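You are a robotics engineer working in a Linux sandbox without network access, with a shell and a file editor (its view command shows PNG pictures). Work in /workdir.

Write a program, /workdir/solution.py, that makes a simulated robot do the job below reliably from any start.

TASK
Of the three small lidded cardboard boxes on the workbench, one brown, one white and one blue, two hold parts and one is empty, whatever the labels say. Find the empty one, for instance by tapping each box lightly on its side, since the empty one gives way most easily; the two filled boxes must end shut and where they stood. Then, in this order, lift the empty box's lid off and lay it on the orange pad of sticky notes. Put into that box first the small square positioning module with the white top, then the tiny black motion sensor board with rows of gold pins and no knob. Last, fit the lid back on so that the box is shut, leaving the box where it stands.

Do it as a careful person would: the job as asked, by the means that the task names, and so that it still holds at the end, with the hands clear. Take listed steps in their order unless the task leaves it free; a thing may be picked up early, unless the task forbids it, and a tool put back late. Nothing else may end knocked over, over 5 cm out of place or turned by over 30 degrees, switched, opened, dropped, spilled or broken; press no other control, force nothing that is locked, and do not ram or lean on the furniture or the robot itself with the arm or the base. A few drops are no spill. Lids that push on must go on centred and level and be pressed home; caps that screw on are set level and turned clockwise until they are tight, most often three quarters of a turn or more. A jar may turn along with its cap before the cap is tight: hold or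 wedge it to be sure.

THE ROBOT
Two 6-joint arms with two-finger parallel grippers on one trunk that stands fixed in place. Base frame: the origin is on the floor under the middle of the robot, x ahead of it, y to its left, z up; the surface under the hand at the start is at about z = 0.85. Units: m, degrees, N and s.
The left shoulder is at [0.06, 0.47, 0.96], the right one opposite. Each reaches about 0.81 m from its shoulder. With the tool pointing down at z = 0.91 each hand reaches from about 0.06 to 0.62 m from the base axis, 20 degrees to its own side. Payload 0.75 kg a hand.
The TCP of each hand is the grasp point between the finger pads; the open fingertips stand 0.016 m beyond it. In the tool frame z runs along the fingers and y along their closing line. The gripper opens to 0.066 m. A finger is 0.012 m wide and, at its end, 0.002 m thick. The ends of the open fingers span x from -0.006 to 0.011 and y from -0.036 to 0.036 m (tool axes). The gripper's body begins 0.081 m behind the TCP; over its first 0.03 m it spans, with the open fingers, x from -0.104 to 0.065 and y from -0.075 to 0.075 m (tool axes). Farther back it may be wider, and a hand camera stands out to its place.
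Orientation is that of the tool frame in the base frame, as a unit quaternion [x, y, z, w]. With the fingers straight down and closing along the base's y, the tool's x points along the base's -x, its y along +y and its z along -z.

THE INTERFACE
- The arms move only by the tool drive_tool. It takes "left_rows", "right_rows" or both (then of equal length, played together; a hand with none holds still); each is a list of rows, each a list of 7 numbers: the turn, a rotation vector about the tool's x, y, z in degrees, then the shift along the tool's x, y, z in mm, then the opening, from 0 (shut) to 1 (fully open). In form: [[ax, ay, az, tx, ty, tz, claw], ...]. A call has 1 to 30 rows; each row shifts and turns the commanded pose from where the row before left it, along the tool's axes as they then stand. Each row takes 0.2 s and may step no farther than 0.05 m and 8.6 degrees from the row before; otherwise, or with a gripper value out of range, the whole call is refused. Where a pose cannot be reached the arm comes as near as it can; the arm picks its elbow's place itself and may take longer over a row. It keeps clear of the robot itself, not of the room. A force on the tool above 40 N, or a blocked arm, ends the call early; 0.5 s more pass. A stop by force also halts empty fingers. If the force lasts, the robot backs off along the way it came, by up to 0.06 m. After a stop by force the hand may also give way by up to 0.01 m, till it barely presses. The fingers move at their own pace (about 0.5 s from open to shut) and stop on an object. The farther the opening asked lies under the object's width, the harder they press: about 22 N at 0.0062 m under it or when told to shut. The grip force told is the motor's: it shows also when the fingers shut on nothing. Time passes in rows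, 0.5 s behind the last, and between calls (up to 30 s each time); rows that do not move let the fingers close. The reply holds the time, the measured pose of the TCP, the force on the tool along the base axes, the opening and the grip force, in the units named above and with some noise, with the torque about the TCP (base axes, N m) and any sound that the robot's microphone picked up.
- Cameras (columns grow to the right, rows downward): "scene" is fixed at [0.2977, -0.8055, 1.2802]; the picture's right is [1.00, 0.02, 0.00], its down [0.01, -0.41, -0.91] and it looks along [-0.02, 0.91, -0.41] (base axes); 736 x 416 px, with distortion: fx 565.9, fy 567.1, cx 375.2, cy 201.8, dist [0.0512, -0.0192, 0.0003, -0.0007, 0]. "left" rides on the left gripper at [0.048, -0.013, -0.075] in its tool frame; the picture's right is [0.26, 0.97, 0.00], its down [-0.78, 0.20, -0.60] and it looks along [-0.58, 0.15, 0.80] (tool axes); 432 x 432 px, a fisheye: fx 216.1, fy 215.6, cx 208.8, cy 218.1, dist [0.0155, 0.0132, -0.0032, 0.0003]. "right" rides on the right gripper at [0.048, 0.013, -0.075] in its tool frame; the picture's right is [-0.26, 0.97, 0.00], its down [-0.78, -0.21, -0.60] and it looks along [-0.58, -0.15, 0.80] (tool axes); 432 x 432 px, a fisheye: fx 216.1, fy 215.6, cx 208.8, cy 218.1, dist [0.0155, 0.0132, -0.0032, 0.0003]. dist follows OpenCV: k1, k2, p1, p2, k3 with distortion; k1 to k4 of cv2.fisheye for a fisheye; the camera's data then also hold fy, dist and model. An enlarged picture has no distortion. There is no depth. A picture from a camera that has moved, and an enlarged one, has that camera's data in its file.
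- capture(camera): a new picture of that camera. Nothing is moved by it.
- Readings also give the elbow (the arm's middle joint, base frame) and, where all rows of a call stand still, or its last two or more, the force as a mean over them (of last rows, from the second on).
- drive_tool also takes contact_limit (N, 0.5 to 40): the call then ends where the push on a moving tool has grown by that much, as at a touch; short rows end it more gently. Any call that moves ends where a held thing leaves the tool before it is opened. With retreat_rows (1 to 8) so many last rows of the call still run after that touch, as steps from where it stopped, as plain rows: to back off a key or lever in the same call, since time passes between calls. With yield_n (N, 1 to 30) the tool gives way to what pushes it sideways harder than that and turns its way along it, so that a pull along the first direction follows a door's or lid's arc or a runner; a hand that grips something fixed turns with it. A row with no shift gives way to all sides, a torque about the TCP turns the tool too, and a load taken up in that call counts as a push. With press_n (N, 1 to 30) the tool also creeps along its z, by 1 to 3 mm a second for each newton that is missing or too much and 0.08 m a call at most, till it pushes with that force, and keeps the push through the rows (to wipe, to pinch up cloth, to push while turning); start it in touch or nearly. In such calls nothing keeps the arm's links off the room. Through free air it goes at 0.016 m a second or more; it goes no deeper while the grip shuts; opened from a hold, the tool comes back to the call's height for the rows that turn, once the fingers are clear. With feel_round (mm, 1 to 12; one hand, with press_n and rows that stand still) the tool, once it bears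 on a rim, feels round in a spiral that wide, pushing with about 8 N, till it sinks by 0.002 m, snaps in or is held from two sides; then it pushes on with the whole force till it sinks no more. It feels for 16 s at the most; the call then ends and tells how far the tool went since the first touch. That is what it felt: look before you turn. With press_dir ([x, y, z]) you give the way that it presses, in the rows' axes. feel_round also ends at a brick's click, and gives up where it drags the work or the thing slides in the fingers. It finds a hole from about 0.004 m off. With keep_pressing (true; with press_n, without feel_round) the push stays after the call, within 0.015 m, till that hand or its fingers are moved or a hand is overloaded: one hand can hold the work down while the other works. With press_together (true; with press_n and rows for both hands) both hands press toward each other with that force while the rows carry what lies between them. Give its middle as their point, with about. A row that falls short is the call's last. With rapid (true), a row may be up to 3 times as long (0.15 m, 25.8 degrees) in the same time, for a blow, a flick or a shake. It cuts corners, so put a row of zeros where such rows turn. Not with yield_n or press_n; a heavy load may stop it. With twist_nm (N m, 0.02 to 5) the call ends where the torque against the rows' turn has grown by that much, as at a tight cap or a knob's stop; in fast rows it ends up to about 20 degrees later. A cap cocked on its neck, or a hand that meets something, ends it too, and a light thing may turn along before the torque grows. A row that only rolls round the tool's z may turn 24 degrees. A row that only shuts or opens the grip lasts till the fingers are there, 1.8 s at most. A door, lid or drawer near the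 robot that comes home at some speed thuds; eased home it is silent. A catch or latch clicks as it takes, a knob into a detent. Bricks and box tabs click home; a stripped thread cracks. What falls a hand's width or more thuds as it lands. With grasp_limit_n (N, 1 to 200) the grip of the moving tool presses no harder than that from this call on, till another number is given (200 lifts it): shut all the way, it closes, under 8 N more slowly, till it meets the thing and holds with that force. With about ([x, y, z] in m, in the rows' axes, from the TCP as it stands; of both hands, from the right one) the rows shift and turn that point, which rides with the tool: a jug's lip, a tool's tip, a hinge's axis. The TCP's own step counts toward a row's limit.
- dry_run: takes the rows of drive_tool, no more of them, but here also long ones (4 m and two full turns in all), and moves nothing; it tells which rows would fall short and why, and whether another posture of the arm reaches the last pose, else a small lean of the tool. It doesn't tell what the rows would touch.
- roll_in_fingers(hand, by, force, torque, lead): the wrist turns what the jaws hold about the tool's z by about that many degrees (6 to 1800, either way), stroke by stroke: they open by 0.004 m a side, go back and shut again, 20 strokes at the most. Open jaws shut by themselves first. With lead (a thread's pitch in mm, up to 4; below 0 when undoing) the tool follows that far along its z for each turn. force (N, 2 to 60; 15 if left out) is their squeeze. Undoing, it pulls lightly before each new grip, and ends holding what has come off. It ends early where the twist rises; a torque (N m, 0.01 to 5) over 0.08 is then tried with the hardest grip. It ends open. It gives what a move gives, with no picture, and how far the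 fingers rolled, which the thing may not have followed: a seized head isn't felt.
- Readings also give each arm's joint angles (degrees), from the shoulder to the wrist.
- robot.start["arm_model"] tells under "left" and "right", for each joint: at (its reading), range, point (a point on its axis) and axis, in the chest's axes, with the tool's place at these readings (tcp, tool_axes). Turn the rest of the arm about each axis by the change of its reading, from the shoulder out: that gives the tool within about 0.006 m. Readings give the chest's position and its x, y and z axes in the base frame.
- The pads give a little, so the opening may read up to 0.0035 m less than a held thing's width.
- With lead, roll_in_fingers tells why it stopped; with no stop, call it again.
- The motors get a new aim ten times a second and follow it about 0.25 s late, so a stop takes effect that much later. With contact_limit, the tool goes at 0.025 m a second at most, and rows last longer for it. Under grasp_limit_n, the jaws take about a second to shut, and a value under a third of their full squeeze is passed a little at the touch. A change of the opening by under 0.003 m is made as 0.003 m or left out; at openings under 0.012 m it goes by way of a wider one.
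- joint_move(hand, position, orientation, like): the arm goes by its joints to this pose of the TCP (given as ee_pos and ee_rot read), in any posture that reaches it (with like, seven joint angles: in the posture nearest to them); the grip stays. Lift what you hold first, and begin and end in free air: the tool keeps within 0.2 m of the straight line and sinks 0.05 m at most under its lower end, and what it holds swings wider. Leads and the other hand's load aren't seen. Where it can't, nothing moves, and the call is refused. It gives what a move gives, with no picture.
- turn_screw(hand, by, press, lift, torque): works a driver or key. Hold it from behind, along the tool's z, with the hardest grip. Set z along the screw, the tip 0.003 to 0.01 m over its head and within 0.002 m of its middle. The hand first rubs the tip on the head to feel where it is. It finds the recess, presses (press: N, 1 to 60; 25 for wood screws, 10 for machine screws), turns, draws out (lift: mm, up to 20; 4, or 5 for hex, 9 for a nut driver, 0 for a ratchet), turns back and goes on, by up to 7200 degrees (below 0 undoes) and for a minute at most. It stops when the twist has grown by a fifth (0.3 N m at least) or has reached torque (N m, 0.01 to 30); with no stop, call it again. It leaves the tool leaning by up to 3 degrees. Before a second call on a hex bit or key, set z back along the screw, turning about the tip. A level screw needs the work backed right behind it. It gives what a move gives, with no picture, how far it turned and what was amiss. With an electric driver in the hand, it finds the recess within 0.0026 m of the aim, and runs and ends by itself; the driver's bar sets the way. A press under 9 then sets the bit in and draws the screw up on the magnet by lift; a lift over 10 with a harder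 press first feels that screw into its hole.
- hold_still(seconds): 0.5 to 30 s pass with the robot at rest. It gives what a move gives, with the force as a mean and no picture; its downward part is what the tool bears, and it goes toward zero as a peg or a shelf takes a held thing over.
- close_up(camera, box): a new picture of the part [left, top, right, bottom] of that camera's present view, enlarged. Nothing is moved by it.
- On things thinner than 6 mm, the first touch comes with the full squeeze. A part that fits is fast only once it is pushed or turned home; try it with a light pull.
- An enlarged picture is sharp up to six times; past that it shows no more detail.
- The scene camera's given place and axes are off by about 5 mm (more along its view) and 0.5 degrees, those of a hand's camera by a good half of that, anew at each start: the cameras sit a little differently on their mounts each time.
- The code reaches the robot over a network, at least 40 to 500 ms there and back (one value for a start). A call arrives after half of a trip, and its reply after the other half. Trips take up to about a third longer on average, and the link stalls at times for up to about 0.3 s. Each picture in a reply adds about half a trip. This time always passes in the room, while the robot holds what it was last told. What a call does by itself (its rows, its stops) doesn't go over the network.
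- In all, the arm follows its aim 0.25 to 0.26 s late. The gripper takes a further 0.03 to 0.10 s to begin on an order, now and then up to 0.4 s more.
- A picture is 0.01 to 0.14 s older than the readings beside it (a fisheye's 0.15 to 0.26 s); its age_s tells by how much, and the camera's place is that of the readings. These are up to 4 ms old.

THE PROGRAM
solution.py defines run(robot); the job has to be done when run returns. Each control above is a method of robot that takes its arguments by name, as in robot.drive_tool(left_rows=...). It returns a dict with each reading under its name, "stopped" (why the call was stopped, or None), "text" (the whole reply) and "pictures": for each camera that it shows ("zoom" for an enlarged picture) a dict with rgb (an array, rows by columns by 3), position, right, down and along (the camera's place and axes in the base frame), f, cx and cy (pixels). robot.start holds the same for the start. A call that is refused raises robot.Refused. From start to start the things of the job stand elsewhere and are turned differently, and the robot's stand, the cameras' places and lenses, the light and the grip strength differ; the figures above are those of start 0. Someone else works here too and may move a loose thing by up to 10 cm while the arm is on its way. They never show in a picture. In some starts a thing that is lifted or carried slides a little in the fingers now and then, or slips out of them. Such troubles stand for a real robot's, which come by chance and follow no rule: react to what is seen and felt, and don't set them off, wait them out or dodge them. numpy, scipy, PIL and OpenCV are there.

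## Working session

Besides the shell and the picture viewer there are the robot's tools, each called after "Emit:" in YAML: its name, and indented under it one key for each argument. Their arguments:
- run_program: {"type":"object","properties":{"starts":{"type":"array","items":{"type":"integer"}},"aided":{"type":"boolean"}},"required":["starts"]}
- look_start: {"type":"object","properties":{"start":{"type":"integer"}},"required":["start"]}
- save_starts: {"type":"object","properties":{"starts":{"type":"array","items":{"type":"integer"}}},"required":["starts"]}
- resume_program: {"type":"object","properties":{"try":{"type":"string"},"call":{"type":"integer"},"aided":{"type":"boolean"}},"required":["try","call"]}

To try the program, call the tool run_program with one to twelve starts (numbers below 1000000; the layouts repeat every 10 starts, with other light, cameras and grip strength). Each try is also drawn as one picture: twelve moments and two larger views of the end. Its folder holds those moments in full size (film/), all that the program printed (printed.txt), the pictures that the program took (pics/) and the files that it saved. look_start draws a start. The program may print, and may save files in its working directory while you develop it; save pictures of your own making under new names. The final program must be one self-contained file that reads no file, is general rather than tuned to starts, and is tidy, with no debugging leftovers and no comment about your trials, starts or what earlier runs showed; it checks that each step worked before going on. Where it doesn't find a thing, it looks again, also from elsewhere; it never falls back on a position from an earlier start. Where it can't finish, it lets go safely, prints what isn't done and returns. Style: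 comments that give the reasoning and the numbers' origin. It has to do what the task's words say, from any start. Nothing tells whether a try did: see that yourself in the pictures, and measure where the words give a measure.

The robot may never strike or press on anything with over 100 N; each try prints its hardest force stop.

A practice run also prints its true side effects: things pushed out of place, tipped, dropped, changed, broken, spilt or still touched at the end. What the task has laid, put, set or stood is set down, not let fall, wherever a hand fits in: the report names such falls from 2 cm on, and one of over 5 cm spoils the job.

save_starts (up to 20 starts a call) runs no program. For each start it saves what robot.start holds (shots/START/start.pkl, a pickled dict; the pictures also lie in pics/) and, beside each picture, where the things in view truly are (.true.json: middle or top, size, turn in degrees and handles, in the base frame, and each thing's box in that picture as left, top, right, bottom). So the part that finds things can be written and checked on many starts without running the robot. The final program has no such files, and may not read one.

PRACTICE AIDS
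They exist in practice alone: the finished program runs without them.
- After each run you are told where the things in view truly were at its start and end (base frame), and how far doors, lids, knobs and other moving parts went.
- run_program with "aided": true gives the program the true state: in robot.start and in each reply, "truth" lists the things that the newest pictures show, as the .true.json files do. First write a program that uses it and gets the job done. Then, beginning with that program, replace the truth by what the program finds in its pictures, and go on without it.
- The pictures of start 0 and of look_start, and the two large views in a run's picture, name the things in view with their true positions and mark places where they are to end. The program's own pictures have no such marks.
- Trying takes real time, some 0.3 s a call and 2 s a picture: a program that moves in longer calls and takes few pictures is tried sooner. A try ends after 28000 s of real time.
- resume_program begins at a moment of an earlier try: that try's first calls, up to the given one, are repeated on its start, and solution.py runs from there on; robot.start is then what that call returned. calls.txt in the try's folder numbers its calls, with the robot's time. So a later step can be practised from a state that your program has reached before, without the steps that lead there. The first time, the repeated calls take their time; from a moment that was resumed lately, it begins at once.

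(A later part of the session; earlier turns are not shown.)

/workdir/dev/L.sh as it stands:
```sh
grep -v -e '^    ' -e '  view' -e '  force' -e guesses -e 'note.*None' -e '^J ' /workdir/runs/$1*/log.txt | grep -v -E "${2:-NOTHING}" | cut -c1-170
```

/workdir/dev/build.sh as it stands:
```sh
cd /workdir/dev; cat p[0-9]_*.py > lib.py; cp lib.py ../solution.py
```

Emit:
run_program:
  starts: [2,7,8,3,5]

```text
start 2: the program ran to its end; ended at 1813 s after 832 calls; force stops 0; side effects: none; picture: runs/038_start2/film.png
truly, at the start (base frame, m): box lid middle [0.38, -0.039, 0.869], turned -90.0 degrees; sticky notes middle [0.312, -0.309, 0.855], turned 141.0 degrees; positioning module middle [0.434, -0.06, 0.853], turned 85.0 degrees; parts box middle [0.38, -0.039, 0.861], turned -90.0 degrees; motion sensor board middle [0.426, -0.271, 0.856], turned 142.0 degrees; box lid middle [0.28, 0.121, 0.869], turned -90.0 degrees; box lid middle [0.25, -0.039, 0.869], turned -90.0 degrees; parts box middle [0.28, 0.121, 0.861], turned -90.0 degrees; parts box middle [0.25, -0.039, 0.861], turned -90.0 degrees; soldering iron middle [0.629, -0.425, 0.891], turned 0.0 degrees; header board middle [0.63, -0.295, 0.858], turned -90.0 degrees; encoder knob middle [0.509, 0.019, 0.875], turned to 0.0 degrees (shut 0.0, open 360.0); black lead middle [0.499, -0.033, 0.864]; rotary encoder middle [0.513, 0.019, 0.859], turned -87.0 degrees; display module middle [0.513, 0.066, 0.854], turned -88.0 degrees; servo plug middle [0.573, -0.186, 0.853], turned 0.0 degrees
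truly, at the end (base frame, m): box lid middle [0.312, -0.309, 0.864], turned -129.0 degrees; sticky notes middle [0.312, -0.309, 0.855], turned 141.0 degrees; positioning module middle [0.38, -0.05, 0.855], turned 0.0 degrees; parts box middle [0.379, -0.04, 0.861], turned -90.0 degrees; motion sensor board middle [0.425, -0.272, 0.853], turned -176.0 degrees; probe lead middle [0.542, 0.524, 0.857]; brass tip cleaner middle [0.56, -0.51, 0.863], turned -90.0 degrees; iron cord middle [0.551, -0.582, 0.857]; solder spool middle [0.57, -0.605, 0.888], turned to -0.0 degrees (shut 0.0, open 360.0); box lid middle [0.28, 0.121, 0.869], turned -90.0 degrees; soldering iron middle [0.629, -0.425, 0.891], turned 0.0 degrees; parts box middle [0.28, 0.121, 0.861], turned -90.0 degrees; probe lead middle [0.61, 0.495, 0.86]; solder reel stand middle [0.57, -0.605, 0.874], turned -90.0 degrees; test probe middle [0.615, 0.365, 0.857], turned -90.0 degrees; red lead middle [0.503, 0.145, 0.865]
truly, parts that move: encoder knob turns from 0 (shut) to 360 (open) degrees: 0 at the start, 0 to 0 on the way, 0 at the end; servo tester switch turns from -12 (shut) to 12 (open) degrees: -12 at the start, -12 to -12 on the way, -12 at the end; servo tester dial turns from -90 (shut) to 90 (open) degrees: 0 at the start, 0 to 0 on the way, 0 at the end; meter dial turns from -60 (shut) to 60 (open) degrees: -60 at the start, -60 to -60 on the way, -60 at the end; solder spool turns from 0 (shut) to 360 (open) degrees: -0 at the start, -0 to -0 on the way, -0 at the end
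The white box is empty.
took positi 22 0 21.0
Trouble: test drop.
took positi 22 0 22.2
Trouble: test drop.
took positi 22 0 22.2
took motion 18 0 17.1
Trouble: test drop.
Trouble: the motion sensor board is not where it was expected.
Trouble: the motion sensor board is not where it was expected.
Trouble: the motion sensor board is not where it was expected.
Trouble: the motion sensor board is not where it was expected.
Trouble: the motion sensor board is not where it was expected.
Trouble: the motion sensor board is not where it was expected.
Trouble: the motion sensor board is not where it was expected.
Trouble: the motion sensor board is not where it was expected.
Trouble: the motion sensor board is not where it was expected.
Trouble: the motion sensor board is not where it was expected.
Trouble: the motion sensor board is not where it was expected.
Giving up (no success in 12 tries). Not done: put the motion sensor board in; fit the lid back on.

start 7: the program ran to its end; ended at 373 s after 242 calls; force stops 0; side effects: none; picture: runs/038_start7/film.png
truly, at the start (base frame, m): box lid middle [0.38, 0.237, 0.869], turned -90.0 degrees; sticky notes middle [0.238, -0.037, 0.855], turned -9.0 degrees; positioning module middle [0.447, 0.289, 0.853], turned 129.0 degrees; parts box middle [0.38, 0.237, 0.861], turned -90.0 degrees; motion sensor board middle [0.431, 0.107, 0.856], turned -39.0 degrees; brass tip cleaner middle [0.56, -0.51, 0.863], turned -90.0 degrees; solder wire middle [0.538, -0.602, 0.876]; iron cord middle [0.552, -0.582, 0.857]; solder spool middle [0.57, -0.605, 0.888], turned to -0.0 degrees (shut 0.0, open 360.0); soldering iron middle [0.629, -0.425, 0.891], turned 0.0 degrees; box lid middle [0.28, 0.397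, 0.869], turned -90.0 degrees; solder reel stand middle [0.57, -0.605, 0.874], turned -90.0 degrees; parts box middle [0.28, 0.397, 0.861], turned -90.0 degrees; box lid middle [0.25, 0.237, 0.869], turned -90.0 degrees; iron rest middle [0.657, -0.425, 0.876], turned -90.0 degrees; parts box middle [0.25, 0.237, 0.861], turned -90.0 degrees
truly, at the end (base frame, m): box lid middle [0.38, 0.237, 0.869], turned -90.0 degrees; sticky notes middle [0.238, -0.037, 0.855], turned -9.0 degrees; positioning module middle [0.447, 0.289, 0.853], turned 129.0 degrees; parts box middle [0.38, 0.237, 0.861], turned -90.0 degrees; motion sensor board middle [0.431, 0.107, 0.856], turned -39.0 degrees; box lid middle [0.28, 0.397, 0.869], turned -90.0 degrees; parts box middle [0.28, 0.397, 0.861], turned -90.0 degrees; box lid middle [0.25, 0.237, 0.869], turned -90.0 degrees; parts box middle [0.25, 0.237, 0.861], turned -90.0 degrees; probe lead middle [0.542, 0.524, 0.857]; brass tip cleaner middle [0.56, -0.51, 0.863], turned -90.0 degrees; solder wire middle [0.538, -0.602, 0.876]; iron cord middle [0.552, -0.582, 0.857]; solder spool middle [0.57, -0.605, 0.888], turned to -0.0 degrees (shut 0.0, open 360.0); soldering iron middle [0.629, -0.425, 0.891], turned 0.0 degrees; solder reel stand middle [0.57, -0.605, 0.874], turned -90.0 degrees
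truly, parts that move: solder spool turns from 0 (shut) to 360 (open) degrees: -0 at the start, -0 to -0 on the way, -0 at the end; servo tester switch turns from -12 (shut) to 12 (open) degrees: -12 at the start, -12 to -12 on the way, -12 at the end; servo tester dial turns from -90 (shut) to 90 (open) degrees: 0 at the start, 0 to 0 on the way, 0 at the end; encoder knob turns from 0 (shut) to 360 (open) degrees: 0 at the start, 0 to 0 on the way, 0 at the end; tweezer leg turns from 0 (shut) to 4 (open) degrees: -0 at the start, -0 to -0 on the way, -0 at the end; encoder tester switch turns from -12 (shut) to 12 (open) degrees: -12 at the start, -12 to -12 on the way, -12 at the end; minus contact spring slides from 0 (shut) to 2 (open) mm: -0 at the start, -0 to -0 on the way, -0 at the end
Trouble: the white lid is out of reach.
Trouble: the white lid is out of reach.
Trouble: the white lid is out of reach.
Trouble: the white lid is out of reach.
Trouble: the white lid is out of reach.
Trouble: the white lid is out of reach.
Trouble: the white lid is out of reach.
Trouble: the white lid is out of reach.
Trouble: the white lid is out of reach.
Trouble: the white lid is out of reach.
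Trouble: the white lid is out of reach.
Trouble: the white lid is out of reach.
Giving up (no success in 12 tries). Not done: find the empty box and lay its lid on the pad; put the positioning module in; put the motion sensor board in; fit the lid back on.

start 8: the program ran to its end; ended at 317 s after 204 calls; force stops 0; side effects: none; picture: runs/038_start8/film.png
truly, at the start (base frame, m): box lid middle [0.38, 0.195, 0.869], turned -90.0 degrees; sticky notes middle [0.293, 0.091, 0.855], turned -40.0 degrees; positioning module middle [0.418, 0.274, 0.853], turned 63.0 degrees; parts box middle [0.38, 0.195, 0.861], turned -90.0 degrees; motion sensor board middle [0.433, 0.158, 0.856], turned -56.0 degrees; box lid middle [0.28, 0.355, 0.869], turned -90.0 degrees; brass tip cleaner middle [0.56, -0.56, 0.863], turned -90.0 degrees; parts box middle [0.28, 0.355, 0.861], turned -90.0 degrees; soldering iron middle [0.629, -0.475, 0.891], turned 0.0 degrees; box lid middle [0.25, 0.195, 0.869], turned -90.0 degrees; solder wire middle [0.538, -0.652, 0.876]; iron cord middle [0.552, -0.632, 0.857]; parts box middle [0.25, 0.195, 0.861], turned -90.0 degrees; solder spool middle [0.57, -0.655, 0.888], turned to -0.0 degrees (shut 0.0, open 360.0); solder reel stand middle [0.57, -0.655, 0.874], turned -90.0 degrees; header board middle [0.63, -0.345, 0.858], turned -90.0 degrees
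truly, at the end (base frame, m): box lid middle [0.38, 0.195, 0.869], turned -90.0 degrees; sticky notes middle [0.293, 0.091, 0.855], turned -40.0 degrees; positioning module middle [0.418, 0.274, 0.853], turned 63.0 degrees; parts box middle [0.38, 0.195, 0.861], turned -90.0 degrees; motion sensor board middle [0.433, 0.158, 0.856], turned -56.0 degrees; box lid middle [0.28, 0.355, 0.869], turned -90.0 degrees; parts box middle [0.28, 0.355, 0.861], turned -90.0 degrees; box lid middle [0.25, 0.195, 0.869], turned -90.0 degrees; parts box middle [0.25, 0.195, 0.861], turned -90.0 degrees; probe lead middle [0.542, 0.474, 0.857]; brass tip cleaner middle [0.56, -0.56, 0.863], turned -90.0 degrees; solder wire middle [0.538, -0.652, 0.876]; soldering iron middle [0.629, -0.475, 0.891], turned 0.0 degrees; iron cord middle [0.552, -0.632, 0.857]; probe lead middle [0.61, 0.445, 0.86]; solder spool middle [0.57, -0.655, 0.888], turned to -0.0 degrees (shut 0.0, open 360.0)
truly, parts that move: solder spool turns from 0 (shut) to 360 (open) degrees: -0 at the start, -0 to -0 on the way, -0 at the end; encoder knob turns from 0 (shut) to 360 (open) degrees: 0 at the start, 0 to 0 on the way, 0 at the end; servo tester switch turns from -12 (shut) to 12 (open) degrees: -12 at the start, -12 to -12 on the way, -12 at the end; servo tester dial turns from -90 (shut) to 90 (open) degrees: 0 at the start, 0 to 0 on the way, 0 at the end; minus contact spring slides from 0 (shut) to 2 (open) mm: -0 at the start, -0 to -0 on the way, -0 at the end; tweezer leg turns from 0 (shut) to 4 (open) degrees: -0 at the start, -0 to -0 on the way, -0 at the end; encoder tester switch turns from -12 (shut) to 12 (open) degrees: -12 at the start, -12 to -12 on the way, -12 at the end
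Trouble: the white lid is out of reach.
Trouble: the white lid is out of reach.
Trouble: the white lid is out of reach.
Trouble: the white lid is out of reach.
Trouble: the white lid is out of reach.
Trouble: the white lid is out of reach.
Trouble: the white lid is out of reach.
Trouble: the white lid is out of reach.
Trouble: the white lid is out of reach.
Trouble: the white lid is out of reach.
Trouble: the white lid is out of reach.
Trouble: the white lid is out of reach.
Giving up (no success in 12 tries). Not done: find the empty box and lay its lid on the pad; put the positioning module in; put the motion sensor board in; fit the lid back on.

start 3: the program ran to its end; ended at 1053 s after 614 calls; force stops 0; side effects: none; picture: runs/038_start3/film.png
truly, at the start (base frame, m): box lid middle [0.38, 0.044, 0.869], turned -90.0 degrees; sticky notes middle [0.256, -0.132, 0.855], turned -22.0 degrees; positioning module middle [0.328, 0.102, 0.853], turned 42.0 degrees; parts box middle [0.38, 0.044, 0.861], turned -90.0 degrees; motion sensor board middle [0.392, -0.116, 0.856], turned -65.0 degrees; box lid middle [0.25, 0.044, 0.869], turned -90.0 degrees; parts box middle [0.25, 0.044, 0.861], turned -90.0 degrees; box lid middle [0.28, 0.204, 0.869], turned -90.0 degrees; parts box middle [0.28, 0.204, 0.861], turned -90.0 degrees; black lead middle [0.499, -0.083, 0.864]; red lead middle [0.503, 0.095, 0.865]; encoder knob middle [0.509, -0.031, 0.875], turned to 0.0 degrees (shut 0.0, open 360.0); rotary encoder middle [0.513, -0.031, 0.859], turned -87.0 degrees; display module middle [0.513, 0.016, 0.854], turned -88.0 degrees; protective film middle [0.513, 0.012, 0.86], turned -88.0 degrees; charger board middle [0.516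, -0.01, 0.854], turned -89.0 degrees
truly, at the end (base frame, m): box lid middle [0.379, 0.044, 0.869], turned -88.0 degrees; sticky notes middle [0.256, -0.132, 0.855], turned -22.0 degrees; positioning module middle [0.388, 0.032, 0.855], turned 95.0 degrees; parts box middle [0.379, 0.044, 0.861], turned -88.0 degrees; motion sensor board middle [0.37, 0.062, 0.854], turned 94.0 degrees; box lid middle [0.28, 0.204, 0.869], turned -90.0 degrees; parts box middle [0.28, 0.204, 0.861], turned -90.0 degrees; probe lead middle [0.542, 0.474, 0.857]; brass tip cleaner middle [0.56, -0.56, 0.863], turned -90.0 degrees; soldering iron middle [0.629, -0.475, 0.891], turned 0.0 degrees; iron cord middle [0.552, -0.632, 0.857]; probe lead middle [0.61, 0.445, 0.86]; solder spool middle [0.57, -0.655, 0.888], turned to -0.0 degrees (shut 0.0, open 360.0); solder reel stand middle [0.57, -0.655, 0.874], turned -90.0 degrees; test probe middle [0.615, 0.315, 0.857], turned -90.0 degrees; header board middle [0.63, -0.345, 0.858], turned -90.0 degrees
truly, parts that move: encoder knob turns from 0 (shut) to 360 (open) degrees: 0 at the start, 0 to 0 on the way, 0 at the end; solder spool turns from 0 (shut) to 360 (open) degrees: -0 at the start, -0 to -0 on the way, -0 at the end; plus contact spring slides from 0 (shut) to 2 (open) mm: -0 at the start, -0 to -0 on the way, -0 at the end; meter dial turns from -60 (shut) to 60 (open) degrees: -60 at the start, -60 to -60 on the way, -60 at the end; servo tester switch turns from -12 (shut) to 12 (open) degrees: -12 at the start, -12 to -12 on the way, -12 at the end; servo tester dial turns from -90 (shut) to 90 (open) degrees: 0 at the start, 0 to 0 on the way, 0 at the end
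The white box is empty.
took positi 22 0 21.5
Trouble: test drop.
took positi 22 0 22.2
Trouble: test drop.
took positi 22 0 21.1
took motion 18 0 17.2
Trouble: test drop.
took motion 18 0 17.2
Trouble: test drop.
took motion 22 0 7.0
Trouble: test drop.
took motion 22 0 7.4
Done: both parts are in the white box, and it is shut.

start 5: the program ran to its end; ended at 1872 s after 987 calls; force stops 0; side effects: none; picture: runs/038_start5/film.png
truly, at the start (base frame, m): 
truly, at the end (base frame, m): box lid middle [0.383, -0.056, 0.869], turned -88.0 degrees; sticky notes middle [0.239, -0.156, 0.855], turned -21.0 degrees; parts box middle [0.383, -0.055, 0.861], turned -88.0 degrees; probe lead middle [0.542, 0.524, 0.857]; brass tip cleaner middle [0.56, -0.51, 0.863], turned -90.0 degrees; solder wire middle [0.538, -0.602, 0.876]; iron cord middle [0.552, -0.582, 0.857]; solder spool middle [0.57, -0.605, 0.888], turned to -0.0 degrees (shut 0.0, open 360.0); soldering iron middle [0.629, -0.425, 0.891], turned 0.0 degrees; solder reel stand middle [0.57, -0.605, 0.874], turned -90.0 degrees; probe lead middle [0.61, 0.495, 0.86]; box lid middle [0.28, 0.105, 0.869], turned -90.0 degrees; test probe middle [0.615, 0.365, 0.857], turned -90.0 degrees; parts box middle [0.28, 0.105, 0.861], turned -90.0 degrees; iron rest middle [0.657, -0.425, 0.876], turned -90.0 degrees; header board middle [0.63, -0.295, 0.858], turned -90.0 degrees
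truly, parts that move: servo tester switch turns from -12 (shut) to 12 (open) degrees: -12 at the start, -12 to -12 on the way, -12 at the end; encoder knob turns from 0 (shut) to 360 (open) degrees: 0 at the start, 0 to 0 on the way, 0 at the end; servo tester dial turns from -90 (shut) to 90 (open) degrees: 0 at the start, 0 to 0 on the way, 0 at the end; solder spool turns from 0 (shut) to 360 (open) degrees: -0 at the start, -0 to -0 on the way, -0 at the end; meter dial turns from -60 (shut) to 60 (open) degrees: -60 at the start, -60 to -60 on the way, -60 at the end; minus contact spring slides from 0 (shut) to 2 (open) mm: -0 at the start, -0 to -0 on the way, -0 at the end; station switch turns from -12 (shut) to 12 (open) degrees: -12 at the start, -12 to -12 on the way, -12 at the end; black fan rotor turns from 0 (shut) to 360 (open) degrees: -0 at the start, -0 to -0 on the way, -0 at the end
Trouble: the right arm was stopped: stopped in row 11 (right hand): the held thing left the tool; the commanded pose is now the measured one.
Trouble: the fingers had no room at the white lid, so it was pushed clear.
The white box is empty.
Trouble: the right arm was stopped: stopped in row 6 (right hand): the held thing left the tool; the commanded pose is now the measured one.
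Trouble: the fingers had no room at the white lid, so it was pushed clear.
Trouble: the positioning module is not where it was expected.
took positi 22 0 22.1
Trouble: test drop.
took positi 22 0 22.1
Trouble: test drop.
took positi 22 0 22.1
took motion 18 0 17.3
Trouble: test drop.
took motion 18 0 17.3
Trouble: test drop.
took motion 22 0 9.6
Trouble: test drop.
took motion 18 8 7.2
Trouble: the right arm was stopped: stopped in row 6 (right hand): the held thing left the tool; the commanded pose is now the measured one.
Done: both parts are in the white box, and it is shut.
```

```bash
cd /workdir/dev; for s in 038_start7 038_start8 032_start17; do echo == $s; grep -E 'STEP|calibrated|note.*<|roll|^plan|TROUBLE' /workdir/runs/$s/log.txt | head -20 | cut -c1-130 | sed 's/  */ /g'; done
```

```text
== 038_start7
STEP survey 0.00
calibrated left True [-1.3 -0.6 3.1]
 note white lid <[391.3 237.7 876.9] yaw 88.6 tilt [-2. -1.5]> left level [-2.5 0.1] rise 0.41
 note white lid <[383. 233.4 874.3] yaw 87.3 tilt [0.5 0.6]> left level [-1.7 0.2] rise -1.48
 note white lid <[383.7 236.8 872.6] yaw 87.4 tilt [ 0. -1.]> left level [-2.5 -0.4] rise -0.49
roll left -0.87
calibrated right True [ 2.8 1.1 -4.6]
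 fit pad of sticky notes <[ 535.3 -389.3 839. ] yaw -1.5 tilt [-6.5 2.4]> 0.56
 fit pad of sticky notes <[ 535.3 -389.3 839. ] yaw -1.5 tilt [-6.5 2.4]> 0.56
 fit pad of sticky notes <[ 522.3 -389.1 859.7] yaw 0.6 tilt [ 0.9 -2.2]> 0.35
 fit pad of sticky notes <[ 535.3 -389.3 839. ] yaw -1.5 tilt [-6.5 2.3]> 0.56
 fit pad of sticky notes <[ 522.3 -393.6 859. ] yaw -0.5 tilt [-1. -2.3]> 0.58
 fit pad of sticky notes <[ 536.2 -389.2 838. ] yaw -1.7 tilt [-7.4 1.5]> 0.55
 fit pad of sticky notes <[ 535.5 -389.3 838.8] yaw -1.6 tilt [-6.7 2.1]> 0.58
 fit pad of sticky notes <[ 521.5 -388.3 860.8] yaw -1.0 tilt [-0.1 -1.8]> 0.38
 fit pad of sticky notes <[ 535.4 -389.3 838.9] yaw -1.6 tilt [-6.5 2.3]> 0.57
 fit pad of sticky notes <[ 535. -389.3 839.2] yaw -1.5 tilt [-6.4 2.7]> 0.58
 fit pad of sticky notes <[ 535.4 -389.3 838.9] yaw -1.6 tilt [-6.6 2.3]> 0.58
 fit pad of sticky notes <[ 523.2 -393.6 859. ] yaw -0.2 tilt [ 0.6 -2.3]> 0.55
 fit pad of sticky notes <[ 522.3 -393.6 859. ] yaw -0.5 tilt [-1. -2.2]> 0.58
== 038_start8
STEP survey 0.00
calibrated left True [ 2.2 -0.3 -5.4]
 note white lid <[386.9 204.8 879.1] yaw 91.1 tilt [-1.5 -3.4]> left level [-3.3 -1.7] rise 1.11
 note white lid <[384.3 194.8 875.9] yaw 89.2 tilt [-0.9 0.3]> left level [-3.7 -0.8] rise -1.44
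 note white lid <[382.7 195.3 873.6] yaw 89.4 tilt [ 0.7 -0.6]> left level [-3.7 -1.7] rise -1.36
roll left 0.87
calibrated right True [-4.5 -1.8 3.1]
 fit pad of sticky notes <[ 523.5 -440.2 867.2] yaw -3.5 tilt [-3.4 -1.3]> 0.60
 fit pad of sticky notes <[ 523.5 -440.4 868.8] yaw 86.7 tilt [-2. -3.5]> 0.53
 fit pad of sticky notes <[ 523.4 -440.3 868.2] yaw 86.7 tilt [-3. -3.1]> 0.55
 fit pad of sticky notes <[ 523.4 -440.3 868.3] yaw 86.7 tilt [-2.9 -3.2]> 0.56
 fit pad of sticky notes <[ 523.5 -440.3 868.8] yaw 86.7 tilt [-2.2 -3.5]> 0.55
 fit pad of sticky notes <[ 523.5 -440.3 868.2] yaw 86.7 tilt [-3. -3.1]> 0.55
 fit pad of sticky notes <[ 523.5 -440.3 868.1] yaw 86.7 tilt [-3.1 -3. ]> 0.54
 fit pad of sticky notes <[ 523.5 -440.3 868.5] yaw 86.7 tilt [-2.6 -3.4]> 0.54
 fit pad of sticky notes <[ 523.5 -440.3 868.1] yaw 86.7 tilt [-3.1 -3.1]> 0.54
 fit pad of sticky notes <[ 523.6 -440.4 868.7] yaw 86.7 tilt [-2.2 -3.5]> 0.55
 fit pad of sticky notes <[ 523.5 -440.3 868.4] yaw 86.6 tilt [-2.7 -3.3]> 0.54
 fit pad of sticky notes <[ 523.5 -440.3 868.9] yaw 86.7 tilt [-2. -3.5]> 0.53
 fit pad of sticky notes <[ 523.4 -440.3 868.4] yaw 86.7 tilt [-3. -3.2]> 0.55
== 032_start17
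STEP survey 0.00
calibrated left True [1.3 3.5 0.5]
 note white lid <[389.8 235.7 880.9] yaw 88.4 tilt [-2.3 -0.3]> left level [-2. 1.2] rise -6.78
 note white lid <[381.3 235. 868.3] yaw 87.6 tilt [-1. -2.]> left level [-4.1 0.6] rise -0.72
 note white lid <[380.7 234.2 874.1] yaw 87.4 tilt [1.5 0.6]> left level [-2.7 -0.2] rise -1.30
roll left -3.53
calibrated right True [ 0.4 2.5 -0.3]
 fit pad of sticky notes <[ 535.7 -390. 843.7] yaw -2.1 tilt [-9.6 4.2]> 0.54
 fit pad of sticky notes <[ 535.7 -390. 843.7] yaw -2.1 tilt [-9.6 4.2]> 0.54
 fit pad of sticky notes <[ 535.7 -390. 843.7] yaw -2.1 tilt [-9.7 4.3]> 0.54
 fit pad of sticky notes <[ 535.6 -390. 843.8] yaw -2.1 tilt [-9.6 4.3]> 0.54
 fit pad of sticky notes <[ 523.5 -394. 863.4] yaw -0.5 tilt [-1.1 0.3]> 0.57
 fit pad of sticky notes <[ 535.8 -390. 843.5] yaw -2.1 tilt [-9.8 4.3]> 0.54
 fit pad of sticky notes <[ 535.7 -390. 843.7] yaw -2.1 tilt [-9.6 4.3]> 0.53
 fit pad of sticky notes <[ 535.7 -390. 843.7] yaw -2.1 tilt [-9.6 4.3]> 0.54
 fit pad of sticky notes <[ 535.7 -390. 843.7] yaw -2.1 tilt [-9.6 4.3]> 0.54
 fit pad of sticky notes <[ 538. -390.1 840.1] yaw -2.4 tilt [-11.3 5.2]> 0.53
 fit pad of sticky notes <[ 537.9 -390.1 840.3] yaw -2.4 tilt [-11. 5.4]> 0.51
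 fit pad of sticky notes <[ 525.6 -394.3 860.6] yaw -0.6 tilt [-1.6 0.5]> 0.58
 fit pad of sticky notes <[ 525.6 -394.3 860.6] yaw -0.6 tilt [-1.6 0.5]> 0.58
```

```bash
cd /workdir/dev && sh build.sh && ls ../runs | tail -12 && sh L.sh 038_start7 '^  note|miss|reach' | head -60; wc -l p*.py
```

```text
036_start10
036_start11
036_start12
036_start19
036_start20
036_start26
037_start20
038_start2
038_start3
038_start5
038_start7
038_start8
STEP survey 0.00
calibrated left True [-1.3 -0.6  3.1]
  again white lid <[ 0.9 -0.   0. ] yaw 0.1 tilt [0. 0.]>
roll left -0.87
calibrated right True [ 2.8  1.1 -4.6]
  waiting [ 0.   0.1 -0.4] 0.00
  waiting [0.5 0.3 0. ] 0.00
  again white lid <[4.9 7.8 0. ] yaw 0.0 tilt [0. 0.]>
roll right 7.70
  waiting [ 0.2  0.  -0.7] 0.00
STEP open_if_empty white box 243.50
STEP open_if_empty white box 243.50
STEP open_if_empty white box 259.10
STEP open_if_empty white box 269.40
STEP open_if_empty white box 279.60
STEP open_if_empty white box 289.90
STEP open_if_empty white box 300.40
  waiting [0.1 0.5 0.1] 0.00
STEP open_if_empty white box 311.60
STEP open_if_empty white box 321.80
STEP open_if_empty white box 332.10
STEP open_if_empty white box 342.30
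STEP open_if_empty white box 352.80
   23 p0_dev.py
  128 p1_geometry.py
  183 p2_vision.py
  278 p3_arm.py
  348 p4_find.py
  492 p5_job.py
 1452 total
```

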